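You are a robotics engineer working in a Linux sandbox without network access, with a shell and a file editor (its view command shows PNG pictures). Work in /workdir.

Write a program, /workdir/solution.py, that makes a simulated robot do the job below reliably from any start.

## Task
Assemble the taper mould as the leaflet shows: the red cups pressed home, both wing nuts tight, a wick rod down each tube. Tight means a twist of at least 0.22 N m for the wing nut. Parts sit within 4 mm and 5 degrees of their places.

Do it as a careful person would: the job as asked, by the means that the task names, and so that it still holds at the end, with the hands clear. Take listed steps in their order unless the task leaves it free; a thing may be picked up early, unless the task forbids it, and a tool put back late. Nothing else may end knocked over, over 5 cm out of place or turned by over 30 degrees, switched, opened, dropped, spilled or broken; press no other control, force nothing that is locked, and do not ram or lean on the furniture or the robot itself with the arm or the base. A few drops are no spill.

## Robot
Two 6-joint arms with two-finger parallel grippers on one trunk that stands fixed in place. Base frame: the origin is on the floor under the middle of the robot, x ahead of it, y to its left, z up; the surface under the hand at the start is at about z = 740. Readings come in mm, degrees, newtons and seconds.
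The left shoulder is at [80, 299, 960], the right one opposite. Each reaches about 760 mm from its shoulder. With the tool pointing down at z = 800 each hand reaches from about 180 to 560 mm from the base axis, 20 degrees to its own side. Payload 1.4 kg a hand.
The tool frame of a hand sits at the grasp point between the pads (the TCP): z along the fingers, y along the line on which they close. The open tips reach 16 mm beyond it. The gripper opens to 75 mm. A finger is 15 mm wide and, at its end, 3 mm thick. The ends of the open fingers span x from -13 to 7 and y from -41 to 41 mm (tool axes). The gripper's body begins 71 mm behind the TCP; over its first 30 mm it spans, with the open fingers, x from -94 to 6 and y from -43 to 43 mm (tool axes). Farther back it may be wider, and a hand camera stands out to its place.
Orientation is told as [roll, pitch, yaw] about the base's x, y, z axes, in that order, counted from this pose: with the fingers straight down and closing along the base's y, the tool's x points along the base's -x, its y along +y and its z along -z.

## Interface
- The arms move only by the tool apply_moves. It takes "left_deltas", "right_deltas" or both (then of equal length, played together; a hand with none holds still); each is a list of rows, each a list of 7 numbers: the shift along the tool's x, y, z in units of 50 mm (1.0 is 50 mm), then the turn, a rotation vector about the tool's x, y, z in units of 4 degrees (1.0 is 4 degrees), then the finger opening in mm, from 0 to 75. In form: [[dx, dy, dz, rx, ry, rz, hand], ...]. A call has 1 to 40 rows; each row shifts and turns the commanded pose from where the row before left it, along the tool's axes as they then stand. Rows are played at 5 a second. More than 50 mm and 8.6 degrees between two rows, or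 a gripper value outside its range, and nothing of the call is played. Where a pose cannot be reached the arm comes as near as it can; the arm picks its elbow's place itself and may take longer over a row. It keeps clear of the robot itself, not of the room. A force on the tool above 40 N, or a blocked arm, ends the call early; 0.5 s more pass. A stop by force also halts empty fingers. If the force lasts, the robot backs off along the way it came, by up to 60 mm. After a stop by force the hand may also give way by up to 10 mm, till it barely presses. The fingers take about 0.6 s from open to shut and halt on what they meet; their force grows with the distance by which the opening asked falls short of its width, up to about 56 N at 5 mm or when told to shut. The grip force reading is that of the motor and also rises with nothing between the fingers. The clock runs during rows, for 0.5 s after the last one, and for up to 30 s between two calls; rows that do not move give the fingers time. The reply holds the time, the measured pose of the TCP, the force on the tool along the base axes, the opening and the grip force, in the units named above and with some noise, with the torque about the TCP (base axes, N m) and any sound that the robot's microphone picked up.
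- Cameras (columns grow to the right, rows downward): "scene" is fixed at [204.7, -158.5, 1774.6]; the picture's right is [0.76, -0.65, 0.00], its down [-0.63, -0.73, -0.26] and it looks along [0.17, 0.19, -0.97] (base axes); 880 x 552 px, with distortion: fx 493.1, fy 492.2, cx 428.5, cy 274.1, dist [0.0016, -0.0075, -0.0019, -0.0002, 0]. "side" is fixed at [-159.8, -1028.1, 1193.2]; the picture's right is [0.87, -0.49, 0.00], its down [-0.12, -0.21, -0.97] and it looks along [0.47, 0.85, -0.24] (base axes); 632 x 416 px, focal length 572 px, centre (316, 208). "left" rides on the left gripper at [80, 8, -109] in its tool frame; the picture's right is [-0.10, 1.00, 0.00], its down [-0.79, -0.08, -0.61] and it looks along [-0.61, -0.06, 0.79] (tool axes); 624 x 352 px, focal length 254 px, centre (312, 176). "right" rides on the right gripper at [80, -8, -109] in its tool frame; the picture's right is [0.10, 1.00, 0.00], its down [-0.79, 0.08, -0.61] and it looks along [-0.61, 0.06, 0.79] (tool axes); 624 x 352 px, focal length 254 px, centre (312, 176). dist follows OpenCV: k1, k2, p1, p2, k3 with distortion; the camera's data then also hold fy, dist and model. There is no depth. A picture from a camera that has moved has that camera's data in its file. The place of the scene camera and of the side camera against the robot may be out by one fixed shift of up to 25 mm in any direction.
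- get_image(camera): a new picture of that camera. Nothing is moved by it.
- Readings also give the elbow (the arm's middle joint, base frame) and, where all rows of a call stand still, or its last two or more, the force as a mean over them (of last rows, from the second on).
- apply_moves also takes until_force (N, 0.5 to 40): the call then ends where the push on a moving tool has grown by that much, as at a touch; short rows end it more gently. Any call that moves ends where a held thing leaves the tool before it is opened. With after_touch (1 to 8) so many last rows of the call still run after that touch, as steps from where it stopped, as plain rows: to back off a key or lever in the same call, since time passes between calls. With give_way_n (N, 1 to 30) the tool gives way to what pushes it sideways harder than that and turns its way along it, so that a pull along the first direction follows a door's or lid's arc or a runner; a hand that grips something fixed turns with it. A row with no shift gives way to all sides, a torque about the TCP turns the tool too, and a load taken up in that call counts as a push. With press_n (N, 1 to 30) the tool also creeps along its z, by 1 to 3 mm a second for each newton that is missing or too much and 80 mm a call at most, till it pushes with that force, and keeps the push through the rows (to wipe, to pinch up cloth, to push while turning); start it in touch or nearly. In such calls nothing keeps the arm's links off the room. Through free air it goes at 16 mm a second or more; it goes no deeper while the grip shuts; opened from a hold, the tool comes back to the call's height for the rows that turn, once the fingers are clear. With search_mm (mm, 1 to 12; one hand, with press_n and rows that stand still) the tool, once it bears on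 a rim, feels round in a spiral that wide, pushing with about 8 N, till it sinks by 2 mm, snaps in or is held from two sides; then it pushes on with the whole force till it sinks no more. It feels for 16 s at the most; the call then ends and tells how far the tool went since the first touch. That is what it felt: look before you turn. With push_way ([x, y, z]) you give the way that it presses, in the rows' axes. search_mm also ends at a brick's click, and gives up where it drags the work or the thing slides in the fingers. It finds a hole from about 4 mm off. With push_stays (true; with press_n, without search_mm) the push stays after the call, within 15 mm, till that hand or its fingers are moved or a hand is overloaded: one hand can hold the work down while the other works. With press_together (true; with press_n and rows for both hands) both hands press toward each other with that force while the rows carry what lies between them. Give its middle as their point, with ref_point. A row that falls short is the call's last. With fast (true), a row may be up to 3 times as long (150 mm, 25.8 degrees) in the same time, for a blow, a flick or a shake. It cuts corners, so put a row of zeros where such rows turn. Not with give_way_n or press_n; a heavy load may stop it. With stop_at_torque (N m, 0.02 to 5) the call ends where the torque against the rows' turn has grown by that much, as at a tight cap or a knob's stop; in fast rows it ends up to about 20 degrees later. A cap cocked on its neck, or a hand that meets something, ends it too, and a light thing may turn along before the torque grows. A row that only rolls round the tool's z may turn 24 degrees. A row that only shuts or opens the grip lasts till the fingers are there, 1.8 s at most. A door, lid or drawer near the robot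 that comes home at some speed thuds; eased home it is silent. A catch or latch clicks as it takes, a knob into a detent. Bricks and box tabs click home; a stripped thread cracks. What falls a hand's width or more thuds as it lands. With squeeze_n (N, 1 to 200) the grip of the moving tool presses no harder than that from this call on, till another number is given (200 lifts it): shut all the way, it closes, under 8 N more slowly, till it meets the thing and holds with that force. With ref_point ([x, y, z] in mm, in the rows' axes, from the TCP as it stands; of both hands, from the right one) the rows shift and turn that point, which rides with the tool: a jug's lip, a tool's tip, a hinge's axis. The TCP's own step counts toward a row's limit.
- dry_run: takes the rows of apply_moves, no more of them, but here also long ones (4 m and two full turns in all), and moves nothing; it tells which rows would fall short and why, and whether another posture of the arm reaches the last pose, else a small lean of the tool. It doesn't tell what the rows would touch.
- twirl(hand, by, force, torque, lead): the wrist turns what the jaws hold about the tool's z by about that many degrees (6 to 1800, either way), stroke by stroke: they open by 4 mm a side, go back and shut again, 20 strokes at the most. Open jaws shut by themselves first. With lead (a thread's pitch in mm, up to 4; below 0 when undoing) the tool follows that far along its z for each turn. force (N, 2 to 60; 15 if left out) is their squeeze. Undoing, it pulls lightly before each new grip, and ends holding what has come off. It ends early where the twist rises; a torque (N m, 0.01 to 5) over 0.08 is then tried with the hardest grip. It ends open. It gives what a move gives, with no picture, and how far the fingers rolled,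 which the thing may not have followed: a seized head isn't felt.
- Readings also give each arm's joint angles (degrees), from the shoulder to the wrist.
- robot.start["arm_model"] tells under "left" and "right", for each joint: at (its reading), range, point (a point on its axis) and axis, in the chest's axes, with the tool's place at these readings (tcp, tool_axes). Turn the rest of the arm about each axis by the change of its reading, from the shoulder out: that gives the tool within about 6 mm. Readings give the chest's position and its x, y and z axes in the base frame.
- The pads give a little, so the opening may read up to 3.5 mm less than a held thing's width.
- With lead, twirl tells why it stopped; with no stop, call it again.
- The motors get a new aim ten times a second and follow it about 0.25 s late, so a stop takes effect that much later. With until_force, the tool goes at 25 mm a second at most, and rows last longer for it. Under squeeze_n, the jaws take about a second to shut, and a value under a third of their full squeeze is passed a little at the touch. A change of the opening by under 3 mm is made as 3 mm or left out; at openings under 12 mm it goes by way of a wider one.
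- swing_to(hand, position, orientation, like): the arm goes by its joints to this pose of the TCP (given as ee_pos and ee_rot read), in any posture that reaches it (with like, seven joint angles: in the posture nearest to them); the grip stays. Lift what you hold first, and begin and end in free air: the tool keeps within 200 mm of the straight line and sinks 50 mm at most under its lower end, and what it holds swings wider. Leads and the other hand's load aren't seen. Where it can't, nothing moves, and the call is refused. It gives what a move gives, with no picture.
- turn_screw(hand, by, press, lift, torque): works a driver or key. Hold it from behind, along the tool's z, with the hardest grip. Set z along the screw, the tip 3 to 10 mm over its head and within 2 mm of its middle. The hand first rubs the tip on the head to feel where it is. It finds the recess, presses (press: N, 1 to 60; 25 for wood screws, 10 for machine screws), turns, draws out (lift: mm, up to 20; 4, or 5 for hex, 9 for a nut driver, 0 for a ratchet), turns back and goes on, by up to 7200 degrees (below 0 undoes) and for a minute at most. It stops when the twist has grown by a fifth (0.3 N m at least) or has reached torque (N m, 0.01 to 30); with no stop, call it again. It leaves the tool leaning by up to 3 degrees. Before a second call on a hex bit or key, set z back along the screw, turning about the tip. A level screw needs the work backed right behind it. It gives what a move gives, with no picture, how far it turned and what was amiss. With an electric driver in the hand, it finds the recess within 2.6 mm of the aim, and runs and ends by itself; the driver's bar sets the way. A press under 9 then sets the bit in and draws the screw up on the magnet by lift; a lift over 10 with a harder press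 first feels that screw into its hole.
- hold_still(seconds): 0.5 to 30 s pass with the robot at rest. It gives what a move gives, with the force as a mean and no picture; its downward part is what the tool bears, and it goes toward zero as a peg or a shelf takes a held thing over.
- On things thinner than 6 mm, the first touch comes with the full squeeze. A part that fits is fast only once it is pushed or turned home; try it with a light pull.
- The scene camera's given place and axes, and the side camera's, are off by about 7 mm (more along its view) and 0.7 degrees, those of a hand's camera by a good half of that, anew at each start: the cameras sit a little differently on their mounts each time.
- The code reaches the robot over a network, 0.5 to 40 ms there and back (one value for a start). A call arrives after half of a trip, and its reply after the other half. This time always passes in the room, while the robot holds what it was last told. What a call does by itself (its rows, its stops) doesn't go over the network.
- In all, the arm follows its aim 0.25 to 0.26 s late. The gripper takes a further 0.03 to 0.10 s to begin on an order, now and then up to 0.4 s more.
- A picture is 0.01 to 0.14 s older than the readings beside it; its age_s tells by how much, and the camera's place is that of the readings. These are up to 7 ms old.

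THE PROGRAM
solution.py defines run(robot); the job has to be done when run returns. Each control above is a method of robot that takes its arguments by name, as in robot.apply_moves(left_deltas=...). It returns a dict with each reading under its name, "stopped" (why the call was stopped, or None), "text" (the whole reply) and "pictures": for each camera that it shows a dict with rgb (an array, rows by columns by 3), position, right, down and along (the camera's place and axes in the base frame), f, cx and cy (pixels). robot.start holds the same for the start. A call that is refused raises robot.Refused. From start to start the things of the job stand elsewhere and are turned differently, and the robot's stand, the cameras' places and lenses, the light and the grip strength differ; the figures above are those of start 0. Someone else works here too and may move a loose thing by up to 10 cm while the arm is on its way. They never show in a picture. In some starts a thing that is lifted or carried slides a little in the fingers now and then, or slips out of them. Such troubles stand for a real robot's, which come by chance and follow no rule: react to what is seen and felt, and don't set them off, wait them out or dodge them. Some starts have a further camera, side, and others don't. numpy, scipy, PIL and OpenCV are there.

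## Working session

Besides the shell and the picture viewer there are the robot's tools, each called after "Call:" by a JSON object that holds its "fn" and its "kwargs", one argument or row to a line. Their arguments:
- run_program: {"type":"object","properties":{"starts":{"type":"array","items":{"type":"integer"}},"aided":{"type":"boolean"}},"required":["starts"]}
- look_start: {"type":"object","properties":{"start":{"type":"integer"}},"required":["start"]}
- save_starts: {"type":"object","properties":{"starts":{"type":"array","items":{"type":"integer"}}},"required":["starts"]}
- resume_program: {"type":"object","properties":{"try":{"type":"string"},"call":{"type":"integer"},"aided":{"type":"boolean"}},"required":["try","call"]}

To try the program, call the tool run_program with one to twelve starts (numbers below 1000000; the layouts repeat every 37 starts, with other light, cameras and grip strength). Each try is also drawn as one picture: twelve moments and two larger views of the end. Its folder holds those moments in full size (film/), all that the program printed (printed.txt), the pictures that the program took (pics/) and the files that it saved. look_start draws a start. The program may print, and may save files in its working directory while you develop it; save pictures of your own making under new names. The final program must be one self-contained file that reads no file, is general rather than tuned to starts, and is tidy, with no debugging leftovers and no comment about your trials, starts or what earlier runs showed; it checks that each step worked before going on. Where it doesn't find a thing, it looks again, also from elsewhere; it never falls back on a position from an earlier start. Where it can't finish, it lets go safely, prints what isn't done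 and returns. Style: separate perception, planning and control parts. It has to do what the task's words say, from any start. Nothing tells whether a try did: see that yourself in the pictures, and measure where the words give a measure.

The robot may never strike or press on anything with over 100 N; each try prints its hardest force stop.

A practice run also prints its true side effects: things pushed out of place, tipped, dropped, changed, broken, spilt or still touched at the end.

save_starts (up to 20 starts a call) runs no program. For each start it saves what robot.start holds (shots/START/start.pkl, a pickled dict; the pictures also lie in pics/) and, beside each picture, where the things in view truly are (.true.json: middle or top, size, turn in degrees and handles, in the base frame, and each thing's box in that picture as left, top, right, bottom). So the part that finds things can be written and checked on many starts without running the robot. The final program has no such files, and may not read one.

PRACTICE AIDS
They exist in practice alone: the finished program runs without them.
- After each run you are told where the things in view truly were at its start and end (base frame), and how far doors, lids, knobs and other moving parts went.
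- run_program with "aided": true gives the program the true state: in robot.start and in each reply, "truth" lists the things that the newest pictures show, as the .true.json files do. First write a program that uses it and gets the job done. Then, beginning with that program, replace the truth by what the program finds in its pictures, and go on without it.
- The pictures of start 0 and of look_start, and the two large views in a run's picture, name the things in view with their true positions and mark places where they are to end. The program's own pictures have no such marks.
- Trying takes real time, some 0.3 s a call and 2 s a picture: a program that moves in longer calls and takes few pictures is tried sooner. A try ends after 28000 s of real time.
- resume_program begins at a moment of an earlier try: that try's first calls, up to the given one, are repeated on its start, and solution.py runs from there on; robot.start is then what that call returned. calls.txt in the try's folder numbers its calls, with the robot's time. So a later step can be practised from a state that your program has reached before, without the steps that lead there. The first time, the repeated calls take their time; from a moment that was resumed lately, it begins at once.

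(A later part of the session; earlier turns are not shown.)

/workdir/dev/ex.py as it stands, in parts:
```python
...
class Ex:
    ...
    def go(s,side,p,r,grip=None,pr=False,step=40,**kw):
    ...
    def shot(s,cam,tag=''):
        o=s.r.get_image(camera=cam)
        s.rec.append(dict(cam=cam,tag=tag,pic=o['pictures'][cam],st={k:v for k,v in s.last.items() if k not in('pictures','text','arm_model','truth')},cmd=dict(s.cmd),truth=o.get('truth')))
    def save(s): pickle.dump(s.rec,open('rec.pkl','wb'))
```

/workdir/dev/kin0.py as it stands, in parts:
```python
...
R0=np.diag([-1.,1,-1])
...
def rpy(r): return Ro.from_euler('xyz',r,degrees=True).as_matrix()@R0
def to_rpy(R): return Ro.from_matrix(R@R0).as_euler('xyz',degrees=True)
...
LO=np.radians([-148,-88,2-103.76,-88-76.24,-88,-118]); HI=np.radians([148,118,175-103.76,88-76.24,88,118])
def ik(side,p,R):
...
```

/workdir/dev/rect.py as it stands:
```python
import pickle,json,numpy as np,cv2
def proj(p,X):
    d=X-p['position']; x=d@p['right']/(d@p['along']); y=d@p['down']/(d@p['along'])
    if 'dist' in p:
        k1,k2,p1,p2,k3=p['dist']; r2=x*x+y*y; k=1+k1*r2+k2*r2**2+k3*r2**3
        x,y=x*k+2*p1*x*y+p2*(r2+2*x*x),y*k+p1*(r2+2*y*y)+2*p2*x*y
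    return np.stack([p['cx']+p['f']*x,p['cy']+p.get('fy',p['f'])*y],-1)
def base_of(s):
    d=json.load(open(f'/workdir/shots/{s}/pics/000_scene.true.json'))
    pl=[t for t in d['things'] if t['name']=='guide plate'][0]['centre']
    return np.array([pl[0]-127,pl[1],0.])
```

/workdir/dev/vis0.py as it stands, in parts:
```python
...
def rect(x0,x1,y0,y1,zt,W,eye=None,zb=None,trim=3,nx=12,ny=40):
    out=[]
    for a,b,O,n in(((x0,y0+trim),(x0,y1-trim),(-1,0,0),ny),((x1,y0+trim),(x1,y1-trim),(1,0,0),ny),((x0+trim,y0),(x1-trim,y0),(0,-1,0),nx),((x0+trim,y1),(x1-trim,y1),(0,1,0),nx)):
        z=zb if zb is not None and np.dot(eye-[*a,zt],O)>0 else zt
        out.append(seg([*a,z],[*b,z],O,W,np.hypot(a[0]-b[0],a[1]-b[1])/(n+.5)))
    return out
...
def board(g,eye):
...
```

View /workdir/tmp/a.png

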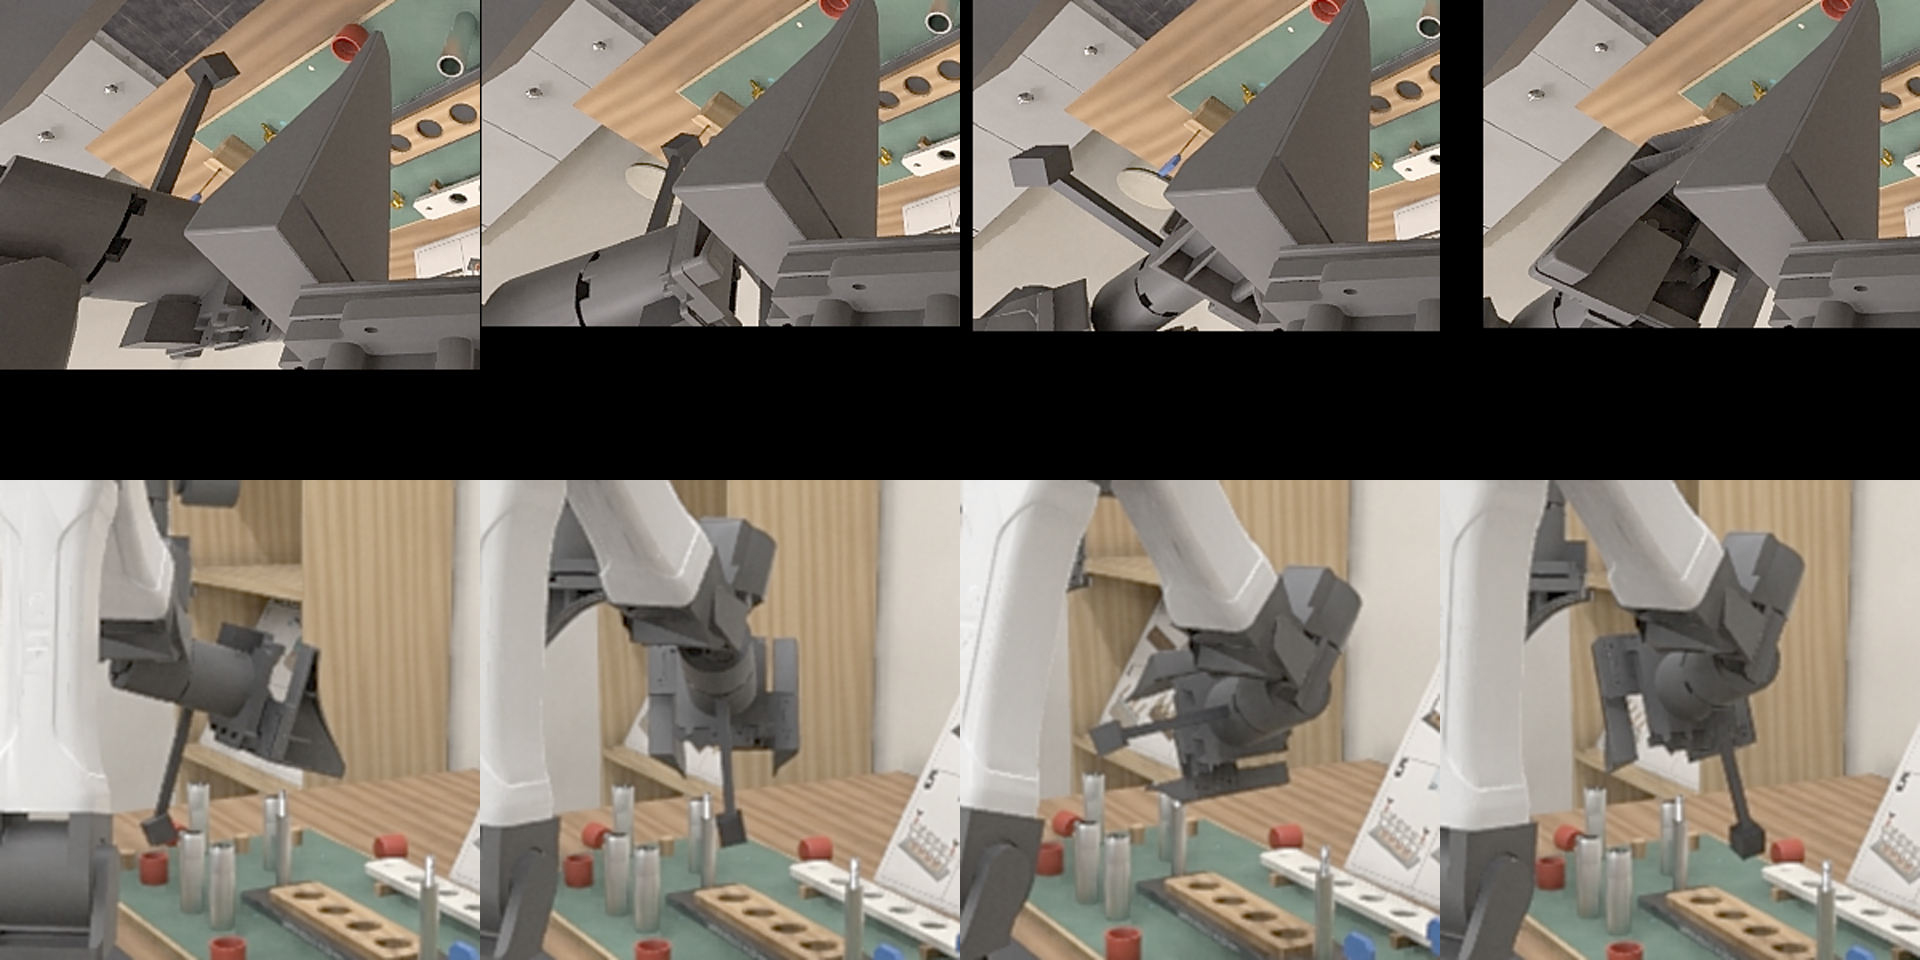

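```bash
cd /workdir; mkdir -p dev/src
cat > dev/src/a_geometry.py <<'EOF'
"""Assembles the taper mould: cups, tubes, guide plate, wing nuts, wick rods, in the leaflet's order.

The parts of this file: geometry, kinematics, perception, planning, control, and the job itself.
Lengths are in mm and angles in radians. Unless a name says otherwise, places are told in the board's
frame: the origin lies under the middle of the mould base, y runs along the mould and z is the height
above the floor. A pose is a 4 x 4 matrix.
"""
from dataclasses import dataclass, field

import cv2
import numpy as np
from scipy.spatial import ConvexHull
from scipy.spatial.transform import Rotation

# ======================================================================================================
# Geometry
# ======================================================================================================

DEG = np.pi / 180
EX, EY, EZ = np.eye(3)


def norm(v):
    return np.linalg.norm(v, axis=-1)


def unit(v):
    v = np.asarray(v, float)
    return v / (norm(v)[..., None] + 1e-12)


def angle_between(a, b):
    return np.arccos(np.clip((unit(a) * unit(b)).sum(-1), -1, 1))


def wrap(angle, period=2 * np.pi):
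    return (angle + period / 2) % period - period / 2


def turn(vector):
    """Rotation matrices of rotation vectors."""
    vector = np.array(vector, float)
    return Rotation.from_rotvec(vector.reshape(-1, 3)).as_matrix().reshape(vector.shape[:-1] + (3, 3))


def turn_vector(matrix):
    return Rotation.from_matrix(np.array(matrix).reshape(-1, 3, 3)).as_rotvec().reshape(matrix.shape[:-2] + (3,))


def about(axis, angle):
    return turn(np.asarray(angle, float)[..., None] * axis)


def pose(rotation=np.eye(3), position=(0, 0, 0)):
    rotation, position = np.asarray(rotation, float), np.asarray(position, float)
    result = np.zeros(np.broadcast_shapes(rotation.shape[:-2], position.shape[:-1]) + (4, 4))
    result[..., :3, :3], result[..., :3, 3], result[..., 3, 3] = rotation, position, 1
    return result


def rot(frame):
    return frame[..., :3, :3]


def pos(frame):
    return frame[..., :3, 3]


def axis_of(frame):
    return frame[..., :3, 2]


def invert(frame):
    back = np.swapaxes(rot(frame), -1, -2)
    return pose(back, -(back @ pos(frame)[..., None])[..., 0])


def carry(frame, points):
    """Points given in a frame, told in the frame's parent."""
    points = np.asarray(points, float)
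    if points.ndim == 1:
        return rot(frame) @ points + pos(frame)
    return points @ np.swapaxes(rot(frame), -1, -2) + pos(frame)[..., None, :]


def shifted(frame, shift):
    return pose(rot(frame), pos(frame) + shift)


def nudged(frame, step):
    """A frame shifted by step[:3] and turned about its own origin by step[3:], along the parent's axes."""
    return pose(turn(step[..., 3:]) @ rot(frame), pos(frame) + step[..., :3])


def difference(a, b):
    """The step that nudges frame b onto frame a."""
    return np.concatenate([pos(a) - pos(b), turn_vector(rot(a) @ np.swapaxes(rot(b), -1, -2))], -1)


def blend(a, b, share):
    return nudged(a, np.asarray(share, float)[..., None] * difference(b, a))


def swing(a, b):
    """The shortest rotation that takes direction a to direction b."""
    normal = np.cross(unit(a), unit(b))
    if norm(normal) < 1e-9:
        normal = np.cross(a, EX if abs(unit(a)[0]) < 0.9 else EY)
    return turn(unit(normal) * angle_between(a, b))


def heading(angle):
    angle = np.asarray(angle, float)
    return np.stack([np.cos(angle), np.sin(angle), np.zeros_like(angle)], -1)


def grid(*axes):
    """All combinations of the values, as one flat array for each axis."""
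    return [a.ravel() for a in np.meshgrid(*axes, indexing="ij")]


def corners(low, high):
    return np.stack(grid(*zip(low, high)), 1).astype(float)


EOF
cat > dev/src/c_kinematics.py <<'EOF'
# ======================================================================================================
# Kinematics
# ======================================================================================================
# Joints are counted alike for both arms: azimuth, shoulder, elbow, wrist pitch, wrist lean, roll. At zero
# the upper arm stands upright, the forearm points ahead and the fingers point down.

SIDES = {"left": 1, "right": -1}
SHOULDER_OFFSET, UPPER_ARM, FOREARM, WRIST_LINK = 20.0, 264.0, 252.24, 74.0
WRIST_TO_TCP = np.array([44.0, 0.0, 166.3])
FINGERS_DOWN = np.diag([-1.0, 1.0, -1.0])
JOINT_ZERO = np.array([0, 0, 103.76, 76.24, 90, 0]) * DEG
JOINT_LOW = np.array([-148, -88, 2, -88, 2, -118]) * DEG - JOINT_ZERO
JOINT_HIGH = np.array([148, 118, 175, 88, 178, 118]) * DEG - JOINT_ZERO
LINK_WEIGHTS = np.array([1.4, 1.0, 0.45, 0.4, 0.7]) * 9.81e-3


def shoulder_frame(side):
    return pose(position=(60, 300 * SIDES[side], 960))


def read_pose(position, angles):
    return pose(Rotation.from_euler("xyz", angles, degrees=True).as_matrix() @ FINGERS_DOWN, position)


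def pose_angles(frame):
    return Rotation.from_matrix(rot(frame) @ FINGERS_DOWN).as_euler("xyz", degrees=True)


def read_joints(side, angles):
    mirror = SIDES[side]
    return (np.delete(angles, 2) * DEG - JOINT_ZERO) * [-mirror, 1, 1, 1, mirror, mirror]


def chain(joints):
    """Points and axes of the six joints, and the tool's pose, in the shoulder's frame."""
    azimuth, shoulder, elbow, pitch, lean, roll = np.moveaxis(joints, -1, 0)
    plane = about(EZ, azimuth)
    upper, fore, link = (plane @ about(EY, a) for a in (shoulder, shoulder + elbow, shoulder + elbow + pitch))
    tool = link @ about(EX, lean) @ about(EZ, roll) @ FINGERS_DOWN
    points = np.cumsum([0 * plane[..., 0], SHOULDER_OFFSET * plane[..., 0], UPPER_ARM * upper[..., 2],
                        FOREARM * fore[..., 0], -WRIST_LINK * link[..., 2], 0 * plane[..., 0]], 0)
    axes = [plane[..., 2], plane[..., 1], plane[..., 1], plane[..., 1], link[..., 0], -tool[..., 2]]
    return np.moveaxis(points, 0, -2), np.stack(axes, -2), pose(tool, points[-1] + tool @ WRIST_TO_TCP)


def forward(joints):
    return chain(joints)[2]


def inverse(tool):
    """Joints for tool poses in the shoulder's frame, and how much farther the arm could stretch."""
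    wrist = pos(tool) - rot(tool) @ WRIST_TO_TCP
    azimuth = np.arctan2(wrist[..., 1], wrist[..., 0])
    m = about(EZ, -azimuth) @ rot(tool) @ FINGERS_DOWN
    pitch = np.arctan2(m[..., 0, 2], m[..., 2, 2])
    out = norm(wrist[..., :2]) - SHOULDER_OFFSET + WRIST_LINK * np.sin(pitch)
    up = wrist[..., 2] + WRIST_LINK * np.cos(pitch)
    span = np.hypot(out, up)
    bend = np.arccos(np.clip((span ** 2 - UPPER_ARM ** 2 - FOREARM ** 2) / (2 * UPPER_ARM * FOREARM), -1, 1))
    shoulder = np.arctan2(out, up) - np.arctan2(FOREARM * np.sin(bend), UPPER_ARM + FOREARM * np.cos(bend))
    elbow = bend - np.pi / 2
    joints = [azimuth, shoulder, elbow, pitch - shoulder - elbow, -np.arcsin(np.clip(m[..., 1, 2], -1, 1)),
              np.arctan2(m[..., 1, 0], m[..., 1, 1])]
    return np.stack(joints, -1), UPPER_ARM + FOREARM - span


def jacobian(joints, point=(0, 0, 0)):
    """Shift of a point that rides with the tool, and the tool's turn, for each joint (6 x 6)."""
    points, axes, tool = chain(joints)
    lever = carry(tool, point)[..., None, :] - points
    return np.swapaxes(np.concatenate([np.cross(axes, lever), axes], -1), -1, -2)


def gravity_torques(joints):
    """The torque in N m that the arm's own weight puts on each joint."""
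    points, axes, tool = chain(joints)
    hand = points[..., 4:5, :] + (rot(tool) @ (5, 0, 70))[..., None, :]
    centres = np.concatenate([(points[..., 1:4, :] + points[..., 2:5, :]) / 2, points[..., 4:5, :], hand], -2)
    beyond = np.arange(5) >= np.array([0, 0, 1, 2, 4, 4])[:, None]
    levers = ((centres[..., None, :, :] - points[..., None, :]) * (beyond * LINK_WEIGHTS)[..., None]).sum(-2)
    return (np.cross(levers, -EZ) * axes).sum(-1)


class ArmModel:
    """Where an arm and its camera truly are for given readings; learnt from sightings of the board.

    The unknowns are the shoulder's pose, the joints' offsets, their sag under the arm's weight, their play
    (which takes the side of the last motion), and the camera's seat on the hand.
    """

    BASE, OFFSET, SAG, PLAY, SEAT = (slice(i, i + 6) for i in range(0, 30, 6))
    EXPECTED = np.r_[0, 0, 0, np.r_[0, -0.8, 0, np.zeros(6), 0, 0.04, 0.03, 0.5, 0.15, 0.05,
                                    -0.16, -0.045, -0.02, -0.015, -0.05, -0.04] * DEG, np.zeros(6)]
    SPREAD = np.r_[18, 18, 8, np.r_[0.6, 0.6, 1.0, 1.5, 1.0, 1.0, 2.5, 2.5, 3.0, 0.01, 0.04, 0.04, 0.25, 0.3, 0.3,
                                    0.03, 0.02, 0.03, 0.03, 0.03, 0.04] * DEG, 4, 4, 4, np.full(3, 0.45 * DEG)]
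    UNEXPLAINED = np.diag(np.r_[np.full(3, 0.35), np.full(3, 0.06 * DEG)] ** 2)

    def __init__(self, shoulder, camera_seat):
        self.nominal_shoulder, self.nominal_seat = shoulder, camera_seat
        self.values, self.covariance = self.EXPECTED.copy(), np.diag(self.SPREAD ** 2)
        self.sightings = []
        self.seat_sighting = np.zeros(6), np.zeros((6, 6))

    def shoulder(self, values=None):
        return nudged(self.nominal_shoulder, (self.values if values is None else values)[..., self.BASE])

    def seat(self, values=None):
        return nudged(self.nominal_seat, (self.values if values is None else values)[..., self.SEAT])

    def joint_errors(self, joints, sides, values=None):
        v = self.values if values is None else values
        return v[..., self.OFFSET] + v[..., self.SAG] * gravity_torques(joints) + v[..., self.PLAY] * sides

    def tool(self, joints, sides=0.0, values=None):
        return self.shoulder(values) @ forward(joints + self.joint_errors(joints, sides, values))

    def camera(self, joints, sides, values=None):
        return self.tool(joints, sides, values) @ self.seat(values)

    def solve(self, tool):
        """The joint readings at which the tool truly has these poses, and the stretch that is left."""
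        joints, stretch = inverse(invert(self.shoulder()) @ tool)
        return joints - self.joint_errors(joints, 0.0), stretch

    def _camera_slopes(self, joints, sides):
        steps = np.diag(self.SPREAD * 1e-3)
        moved = self.camera(joints[..., None, :], sides[..., None, :], self.values + steps)
        change = difference(moved, self.camera(joints, sides)[..., None, :, :]) / np.diag(steps)[:, None]
        return np.swapaxes(change, -1, -2)

    def camera_doubt(self, joints, sides):
        slopes = self._camera_slopes(joints, sides)
        return slopes @ self.covariance @ slopes.T + self.UNEXPLAINED

    def learn_seat(self, seat, information):
        self.seat_sighting = difference(seat, self.nominal_seat), information
        self._refit()

    def learn(self, joints, sides, camera, information):
        weight = np.linalg.solve(np.eye(6) + information @ self.UNEXPLAINED, information)
        self.sightings.append((joints, sides, camera, weight))
        del self.sightings[12:-48]
        self._refit()

    def _refit(self):
        for _ in range(3):
            normal = np.diag(self.SPREAD ** -2.0)
            pull = normal @ (self.EXPECTED - self.values)
            step, information = self.seat_sighting
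            normal[self.SEAT, self.SEAT] += information
            pull[self.SEAT] += information @ (step - self.values[self.SEAT])
            if self.sightings:
                joints, sides, cameras, weights = map(np.array, zip(*self.sightings))
                slopes, errors = self._camera_slopes(joints, sides), difference(cameras, self.camera(joints, sides))
                misfit = np.einsum("ni,nij,nj->n", errors, weights, errors)
                weights = weights / (1 + misfit / (20 + 3 * np.median(misfit)))[:, None, None]
                weighted = np.swapaxes(slopes, 1, 2) @ weights
                normal += (weighted @ slopes).sum(0)
                pull += (weighted @ errors[..., None]).sum(0)[:, 0]
            self.covariance = np.linalg.inv(normal)
            self.values = self.values + self.covariance @ pull


EOF
cat > solution.py <<'EOF'
import sys
sys.path.insert(0,'/workdir/dev')
from ex import *
def run(robot):
    e=Ex(robot); rng=np.random.default_rng(3)
    for s in ('left','right'):
        o=robot.swing_to(hand=s,position=[300,300 if s=='left' else -300,1000],orientation=[0,0,0]); e.cmd[s]=(np.array([300,300 if s=='left' else -300,1000.]),R0)
    # leaflet close-ups
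    for p,r in (([610,-170,900],[0,-35,20]),([640,-150,880],[0,-42,10])):
        if ik('right',np.array(p),rpy(r))[0] is not None: e.go('right',p,r,pr=True); e.shot('right','leaf')
    e.go('right',[350,-250,980],[0,0,0])
    for gw,N,pl,rl in ((75,22,[330,190,1010],[0,0,-70]),(10,12,[300,190,1010],[0,-15,-60])):
        print(ik('left',np.array(pl),rpy(rl)))
        e.go('left',pl,rl,0,pr=True); e.shot('left','bg')
        Rl=rpy(rl); cam=np.array(pl)+Rl@[80,8,-109]; n=0
        while n<N:
            R=Ro.random(random_state=rng).as_matrix()
            d=Rl@np.array([-.3,rng.uniform(-.6,.6),.95]); c=cam+d/np.linalg.norm(d)*rng.uniform(230,290); p=c-R@[-30,0,-50]
            q,m=ik('right',p,R)
            if q is None or m<15 or (q-LO).min()<.08 or (HI-q).min()<.08: continue
            pts=np.array([[0,40,16],[0,-40,16],[-94,70,-70],[-94,-70,-70],[6,70,-70],[6,-70,-70],[90,0,-120],[-44,0,-200]])@R.T+p
            lp=np.array([[0,0,16],[-44,0,-90],[-94,0,-70]])@Rl.T+pl
            if pts[:,2].min()<885 or np.linalg.norm(pts[:,None]-lp,axis=2).min()<70: continue
            try: o=robot.swing_to(hand='right',position=p.tolist(),orientation=to_rpy(R).tolist())
            except robot.Refused as x: print('ref',x); continue
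            e.cmd['right']=(p,R); e.go('right',p,R,gw); e.shot('left','hull'); n+=1
            robot.swing_to(hand='right',position=[350,-150,1000],orientation=[0,-30,0]); e.cmd['right']=(np.array([350,-150,1000.]),rpy([0,-30,0]))
    e.save()
EOF
```

```text
(no output)
```

Call:
{"fn": "run_program", "kwargs": {
  "starts": [1]
}}

```text
start 1: the program ran to its end; ended at 505 s after 219 calls; force stops 2, the hardest at 44 N; side effects: none; picture: runs/007_start1/film.png
truly, at the start (base frame, mm): mould tube middle [460.0, 295.0, 794.0], turned -152.0 degrees; wick rod middle [414.0, -290.0, 810.0], turned -90.0 degrees; mould tube middle [586.0, 313.0, 794.0], turned 76.0 degrees; wick rod middle [484.0, -291.0, 810.0], turned -90.0 degrees; mould tube middle [390.0, 279.0, 794.0], turned 2.0 degrees; wick rod middle [554.0, -290.0, 810.0], turned -90.0 degrees; mould tube middle [389.0, 194.0, 794.0], turned 97.0 degrees; wick rod middle [626.0, -291.0, 810.0], turned -90.0 degrees; guide plate middle [637.0, 30.0, 771.0], turned -90.0 degrees; tip cup middle [369.0, -12.0, 768.0], turned 64.0 degrees; tip cup middle [634.0, 403.0, 768.0], turned 69.0 degrees; tip cup middle [609.0, 223.0, 768.0], turned -141.0 degrees; tip cup middle [463.0, 237.0, 768.0], turned -94.0 degrees; wing nut middle [612.0, -204.0, 760.0], turned -168.0 degrees; wing nut middle [507.0, -204.0, 760.0], turned -63.0 degrees
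truly, at the end (base frame, mm): mould tube middle [460.0, 295.0, 794.0], turned -152.0 degrees; wick rod middle [414.0, -290.0, 810.0], turned -90.0 degrees; mould tube middle [586.0, 313.0, 794.0], turned 76.0 degrees; wick rod middle [484.0, -291.0, 810.0], turned -90.0 degrees; mould tube middle [390.0, 279.0, 794.0], turned 2.0 degrees; wick rod middle [554.0, -290.0, 810.0], turned -90.0 degrees; mould tube middle [389.0, 194.0, 794.0], turned 97.0 degrees; wick rod middle [626.0, -291.0, 810.0], turned -90.0 degrees; guide plate middle [637.0, 30.0, 771.0], turned -90.0 degrees; tip cup middle [369.0, -12.0, 768.0], turned 64.0 degrees; tip cup middle [634.0, 403.0, 768.0], turned 69.0 degrees; tip cup middle [609.0, 223.0, 768.0], turned -141.0 degrees; tip cup middle [463.0, 237.0, 768.0], turned -94.0 degrees; wing nut middle [612.0, -204.0, 760.0], turned -168.0 degrees; wing nut middle [507.0, -204.0, 760.0], turned -63.0 degrees; mould base middle [510.0, 30.0, 812.0], turned -90.0 degrees
o way there; nothing moved
ref it found no way there; nothing moved
ref it found no way there; nothing moved
ref it found no way there; nothing moved
ref it found no way there; nothing moved
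ref it found no way there; nothing moved
ref it found no way there; nothing moved
ref it found no way there; nothing moved
ref it found no way there; nothing moved
ref it found no way there; nothing moved
ref it found no way there; nothing moved
ref it found no way there; nothing moved
ref it found no way there; nothing moved
ref it found no way there; nothing moved
ref it found no way there; nothing moved
ref it found no way there; nothing moved
ref it found no way there; nothing moved
ref it found no way there; nothing moved
ref it found no way there; nothing moved
ref it found no way there; nothing moved
ref it found no way there; nothing moved
ref it found no way there; nothing moved
ref it found no way there; nothing moved
ref it found no way there; nothing moved
ref it found no way there; nothing moved
ref it found no way there; nothing moved
ref it found no way there; nothing moved
ref it found no way there; nothing moved
ref it found no way there; nothing moved
ref it found no way there; nothing moved
ref it found no way there; nothing moved
ref it found no way there; nothing moved
ref it found no way there; nothing moved
ref it found no way there; nothing moved
ref it found no way there; nothing moved
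ref it found no way there; nothing moved
ref it found no way there; nothing moved
ref it found no way there; nothing moved
ref it found no way there; nothing moved
ref it found no way there; nothing moved
ref it found no way there; nothing moved
ref it found no way there; nothing moved
ref it found no way there; nothing moved
ref it found no way there; nothing moved
ref it found no way there; nothing moved
ref it found no way there; nothing moved
ref it found no way there; nothing moved
ref it found no way there; nothing moved
ref it found no way there; nothing moved
ref it found no way there; nothing moved
ref it found no way there; nothing moved
ref it found no way there; nothing moved
ref it found no way there; nothing moved
ref it found no way there; nothing moved
(array([-0.42857421, -0.08536189, -0.03896809, -0.09059078, -0.15066217,
       -0.60234006]), np.float64(144.07124719514576))
left [ 300.  190. 1010.] [  0. -15. -60.] -> [305.3, 274.6, 1006.9] [8.0, 3.2, -57.9] [0.9, 0.2, 0.8] [-0.01, -0.03, 0.02] 0.0 None
ref it found no way there; nothing moved
```

```bash
cd /workdir; ls; ls dev dev/src runs; cat dev/src/a_geometry.py
```

```text
dev
pics
runs
shots
solution.py
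start0
tmp
dev:
__pycache__
ex.py
kin0.py
plot.py
rect.py
src
t1.py
t2.py
t3.py
t4.py
t5.py
t6.py
vis0.py

dev/src:
a_geometry.py
c_kinematics.py

runs:
003_start0
004_start0
004_start1
004_start2
004_start3
005_start0
006_start0
007_start1
"""Assembles the taper mould: cups, tubes, guide plate, wing nuts, wick rods, in the leaflet's order.

The parts of this file: geometry, kinematics, perception, planning, control, and the job itself.
Lengths are in mm and angles in radians. Unless a name says otherwise, places are told in the board's
frame: the origin lies under the middle of the mould base, y runs along the mould and z is the height
above the floor. A pose is a 4 x 4 matrix.
"""
from dataclasses import dataclass, field

import cv2
import numpy as np
from scipy.spatial import ConvexHull
from scipy.spatial.transform import Rotation

# ======================================================================================================
# Geometry
# ======================================================================================================

DEG = np.pi / 180
EX, EY, EZ = np.eye(3)


def norm(v):
    return np.linalg.norm(v, axis=-1)


def unit(v):
    v = np.asarray(v, float)
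    return v / (norm(v)[..., None] + 1e-12)


def angle_between(a, b):
    return np.arccos(np.clip((unit(a) * unit(b)).sum(-1), -1, 1))


def wrap(angle, period=2 * np.pi):
    return (angle + period / 2) % period - period / 2


def turn(vector):
    """Rotation matrices of rotation vectors."""
    vector = np.array(vector, float)
    return Rotation.from_rotvec(vector.reshape(-1, 3)).as_matrix().reshape(vector.shape[:-1] + (3, 3))


def turn_vector(matrix):
    return Rotation.from_matrix(np.array(matrix).reshape(-1, 3, 3)).as_rotvec().reshape(matrix.shape[:-2] + (3,))


def about(axis, angle):
    return turn(np.asarray(angle, float)[..., None] * axis)


def pose(rotation=np.eye(3), position=(0, 0, 0)):
    rotation, position = np.asarray(rotation, float), np.asarray(position, float)
    result = np.zeros(np.broadcast_shapes(rotation.shape[:-2], position.shape[:-1]) + (4, 4))
    result[..., :3, :3], result[..., :3, 3], result[..., 3, 3] = rotation, position, 1
    return result


def rot(frame):
    return frame[..., :3, :3]


def pos(frame):
    return frame[..., :3, 3]


def axis_of(frame):
    return frame[..., :3, 2]


def invert(frame):
    back = np.swapaxes(rot(frame), -1, -2)
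    return pose(back, -(back @ pos(frame)[..., None])[..., 0])


def carry(frame, points):
    """Points given in a frame, told in the frame's parent."""
    points = np.asarray(points, float)
    if points.ndim == 1:
        return rot(frame) @ points + pos(frame)
    return points @ np.swapaxes(rot(frame), -1, -2) + pos(frame)[..., None, :]


def shifted(frame, shift):
    return pose(rot(frame), pos(frame) + shift)


def nudged(frame, step):
    """A frame shifted by step[:3] and turned about its own origin by step[3:], along the parent's axes."""
    return pose(turn(step[..., 3:]) @ rot(frame), pos(frame) + step[..., :3])


def difference(a, b):
    """The step that nudges frame b onto frame a."""
    return np.concatenate([pos(a) - pos(b), turn_vector(rot(a) @ np.swapaxes(rot(b), -1, -2))], -1)


def blend(a, b, share):
    return nudged(a, np.asarray(share, float)[..., None] * difference(b, a))


def swing(a, b):
    """The shortest rotation that takes direction a to direction b."""
    normal = np.cross(unit(a), unit(b))
    if norm(normal) < 1e-9:
        normal = np.cross(a, EX if abs(unit(a)[0]) < 0.9 else EY)
    return turn(unit(normal) * angle_between(a, b))


def heading(angle):
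    angle = np.asarray(angle, float)
    return np.stack([np.cos(angle), np.sin(angle), np.zeros_like(angle)], -1)


def grid(*axes):
    """All combinations of the values, as one flat array for each axis."""
    return [a.ravel() for a in np.meshgrid(*axes, indexing="ij")]


def corners(low, high):
    return np.stack(grid(*zip(low, high)), 1).astype(float)
```

```bash
cd /workdir; cat dev/src/c_kinematics.py; cat dev/ex.py
```

```text
# ======================================================================================================
# Kinematics
# ======================================================================================================
# Joints are counted alike for both arms: azimuth, shoulder, elbow, wrist pitch, wrist lean, roll. At zero
# the upper arm stands upright, the forearm points ahead and the fingers point down.

SIDES = {"left": 1, "right": -1}
SHOULDER_OFFSET, UPPER_ARM, FOREARM, WRIST_LINK = 20.0, 264.0, 252.24, 74.0
WRIST_TO_TCP = np.array([44.0, 0.0, 166.3])
FINGERS_DOWN = np.diag([-1.0, 1.0, -1.0])
JOINT_ZERO = np.array([0, 0, 103.76, 76.24, 90, 0]) * DEG
JOINT_LOW = np.array([-148, -88, 2, -88, 2, -118]) * DEG - JOINT_ZERO
JOINT_HIGH = np.array([148, 118, 175, 88, 178, 118]) * DEG - JOINT_ZERO
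LINK_WEIGHTS = np.array([1.4, 1.0, 0.45, 0.4, 0.7]) * 9.81e-3


def shoulder_frame(side):
    return pose(position=(60, 300 * SIDES[side], 960))


def read_pose(position, angles):
    return pose(Rotation.from_euler("xyz", angles, degrees=True).as_matrix() @ FINGERS_DOWN, position)


def pose_angles(frame):
    return Rotation.from_matrix(rot(frame) @ FINGERS_DOWN).as_euler("xyz", degrees=True)


def read_joints(side, angles):
    mirror = SIDES[side]
    return (np.delete(angles, 2) * DEG - JOINT_ZERO) * [-mirror, 1, 1, 1, mirror, mirror]


def chain(joints):
    """Points and axes of the six joints, and the tool's pose, in the shoulder's frame."""
    azimuth, shoulder, elbow, pitch, lean, roll = np.moveaxis(joints, -1, 0)
    plane = about(EZ, azimuth)
    upper, fore, link = (plane @ about(EY, a) for a in (shoulder, shoulder + elbow, shoulder + elbow + pitch))
    tool = link @ about(EX, lean) @ about(EZ, roll) @ FINGERS_DOWN
    points = np.cumsum([0 * plane[..., 0], SHOULDER_OFFSET * plane[..., 0], UPPER_ARM * upper[..., 2],
                        FOREARM * fore[..., 0], -WRIST_LINK * link[..., 2], 0 * plane[..., 0]], 0)
    axes = [plane[..., 2], plane[..., 1], plane[..., 1], plane[..., 1], link[..., 0], -tool[..., 2]]
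    return np.moveaxis(points, 0, -2), np.stack(axes, -2), pose(tool, points[-1] + tool @ WRIST_TO_TCP)


def forward(joints):
    return chain(joints)[2]


def inverse(tool):
    """Joints for tool poses in the shoulder's frame, and how much farther the arm could stretch."""
    wrist = pos(tool) - rot(tool) @ WRIST_TO_TCP
    azimuth = np.arctan2(wrist[..., 1], wrist[..., 0])
    m = about(EZ, -azimuth) @ rot(tool) @ FINGERS_DOWN
    pitch = np.arctan2(m[..., 0, 2], m[..., 2, 2])
    out = norm(wrist[..., :2]) - SHOULDER_OFFSET + WRIST_LINK * np.sin(pitch)
    up = wrist[..., 2] + WRIST_LINK * np.cos(pitch)
    span = np.hypot(out, up)
    bend = np.arccos(np.clip((span ** 2 - UPPER_ARM ** 2 - FOREARM ** 2) / (2 * UPPER_ARM * FOREARM), -1, 1))
    shoulder = np.arctan2(out, up) - np.arctan2(FOREARM * np.sin(bend), UPPER_ARM + FOREARM * np.cos(bend))
    elbow = bend - np.pi / 2
    joints = [azimuth, shoulder, elbow, pitch - shoulder - elbow, -np.arcsin(np.clip(m[..., 1, 2], -1, 1)),
              np.arctan2(m[..., 1, 0], m[..., 1, 1])]
    return np.stack(joints, -1), UPPER_ARM + FOREARM - span


def jacobian(joints, point=(0, 0, 0)):
    """Shift of a point that rides with the tool, and the tool's turn, for each joint (6 x 6)."""
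    points, axes, tool = chain(joints)
    lever = carry(tool, point)[..., None, :] - points
    return np.swapaxes(np.concatenate([np.cross(axes, lever), axes], -1), -1, -2)


def gravity_torques(joints):
    """The torque in N m that the arm's own weight puts on each joint."""
    points, axes, tool = chain(joints)
    hand = points[..., 4:5, :] + (rot(tool) @ (5, 0, 70))[..., None, :]
    centres = np.concatenate([(points[..., 1:4, :] + points[..., 2:5, :]) / 2, points[..., 4:5, :], hand], -2)
    beyond = np.arange(5) >= np.array([0, 0, 1, 2, 4, 4])[:, None]
    levers = ((centres[..., None, :, :] - points[..., None, :]) * (beyond * LINK_WEIGHTS)[..., None]).sum(-2)
    return (np.cross(levers, -EZ) * axes).sum(-1)


class ArmModel:
    """Where an arm and its camera truly are for given readings; learnt from sightings of the board.

    The unknowns are the shoulder's pose, the joints' offsets, their sag under the arm's weight, their play
    (which takes the side of the last motion), and the camera's seat on the hand.
    """

    BASE, OFFSET, SAG, PLAY, SEAT = (slice(i, i + 6) for i in range(0, 30, 6))
    EXPECTED = np.r_[0, 0, 0, np.r_[0, -0.8, 0, np.zeros(6), 0, 0.04, 0.03, 0.5, 0.15, 0.05,
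                                    -0.16, -0.045, -0.02, -0.015, -0.05, -0.04] * DEG, np.zeros(6)]
    SPREAD = np.r_[18, 18, 8, np.r_[0.6, 0.6, 1.0, 1.5, 1.0, 1.0, 2.5, 2.5, 3.0, 0.01, 0.04, 0.04, 0.25, 0.3, 0.3,
                                    0.03, 0.02, 0.03, 0.03, 0.03, 0.04] * DEG, 4, 4, 4, np.full(3, 0.45 * DEG)]
    UNEXPLAINED = np.diag(np.r_[np.full(3, 0.35), np.full(3, 0.06 * DEG)] ** 2)

    def __init__(self, shoulder, camera_seat):
        self.nominal_shoulder, self.nominal_seat = shoulder, camera_seat
        self.values, self.covariance = self.EXPECTED.copy(), np.diag(self.SPREAD ** 2)
        self.sightings = []
        self.seat_sighting = np.zeros(6), np.zeros((6, 6))

    def shoulder(self, values=None):
        return nudged(self.nominal_shoulder, (self.values if values is None else values)[..., self.BASE])

    def seat(self, values=None):
        return nudged(self.nominal_seat, (self.values if values is None else values)[..., self.SEAT])

    def joint_errors(self, joints, sides, values=None):
        v = self.values if values is None else values
        return v[..., self.OFFSET] + v[..., self.SAG] * gravity_torques(joints) + v[..., self.PLAY] * sides

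    def tool(self, joints, sides=0.0, values=None):
        return self.shoulder(values) @ forward(joints + self.joint_errors(joints, sides, values))

    def camera(self, joints, sides, values=None):
        return self.tool(joints, sides, values) @ self.seat(values)

    def solve(self, tool):
        """The joint readings at which the tool truly has these poses, and the stretch that is left."""
        joints, stretch = inverse(invert(self.shoulder()) @ tool)
        return joints - self.joint_errors(joints, 0.0), stretch

    def _camera_slopes(self, joints, sides):
        steps = np.diag(self.SPREAD * 1e-3)
        moved = self.camera(joints[..., None, :], sides[..., None, :], self.values + steps)
        change = difference(moved, self.camera(joints, sides)[..., None, :, :]) / np.diag(steps)[:, None]
        return np.swapaxes(change, -1, -2)

    def camera_doubt(self, joints, sides):
        slopes = self._camera_slopes(joints, sides)
        return slopes @ self.covariance @ slopes.T + self.UNEXPLAINED

    def learn_seat(self, seat, information):
        self.seat_sighting = difference(seat, self.nominal_seat), information
        self._refit()

    def learn(self, joints, sides, camera, information):
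        weight = np.linalg.solve(np.eye(6) + information @ self.UNEXPLAINED, information)
        self.sightings.append((joints, sides, camera, weight))
        del self.sightings[12:-48]
        self._refit()

    def _refit(self):
        for _ in range(3):
            normal = np.diag(self.SPREAD ** -2.0)
            pull = normal @ (self.EXPECTED - self.values)
            step, information = self.seat_sighting
            normal[self.SEAT, self.SEAT] += information
            pull[self.SEAT] += information @ (step - self.values[self.SEAT])
            if self.sightings:
                joints, sides, cameras, weights = map(np.array, zip(*self.sightings))
                slopes, errors = self._camera_slopes(joints, sides), difference(cameras, self.camera(joints, sides))
                misfit = np.einsum("ni,nij,nj->n", errors, weights, errors)
                weights = weights / (1 + misfit / (20 + 3 * np.median(misfit)))[:, None, None]
                weighted = np.swapaxes(slopes, 1, 2) @ weights
                normal += (weighted @ slopes).sum(0)
                pull += (weighted @ errors[..., None]).sum(0)[:, 0]
            self.covariance = np.linalg.inv(normal)
            self.values = self.values + self.covariance @ pull


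import sys,pickle,time
sys.path.insert(0,'/workdir/dev')
from kin0 import *
class Ex:
    def __init__(s,robot):
        s.r=robot; s.last=robot.start; s.rec=[]
        s.cmd={a:(np.array(robot.start[a+'_ee_pos']),rpy(robot.start[a+'_ee_rot'])) for a in ('left','right')}
        s.grip={'left':75,'right':75}
    def go(s,side,p,r,grip=None,pr=False,step=40,**kw):
        if grip is not None: s.grip[side]=grip
        grip=s.grip[side]
        p=np.array(p,float);R=rpy(r) if np.ndim(r)==1 else r
        rows=rows_between(*s.cmd[side],p,R,grip,step,8)+[[0,0,0,0,0,0,grip]]*2
        while rows:
            o=s.r.apply_moves(**{side+'_deltas':rows[:40]},**kw); rows=rows[40:]
        s.cmd[side]=(p,R); s.last=o
        if pr or o['stopped']: print(side,p.round(1),to_rpy(R).round(1),'->',o[side+'_ee_pos'],o[side+'_ee_rot'],o[side+'_wrist_force'],o[side+'_moment'],o[side+'_gripper_width'],o['stopped'])
        return o
    def shot(s,cam,tag=''):
        o=s.r.get_image(camera=cam)
        s.rec.append(dict(cam=cam,tag=tag,pic=o['pictures'][cam],st={k:v for k,v in s.last.items() if k not in('pictures','text','arm_model','truth')},cmd=dict(s.cmd),truth=o.get('truth')))
    def save(s): pickle.dump(s.rec,open('rec.pkl','wb'))
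```

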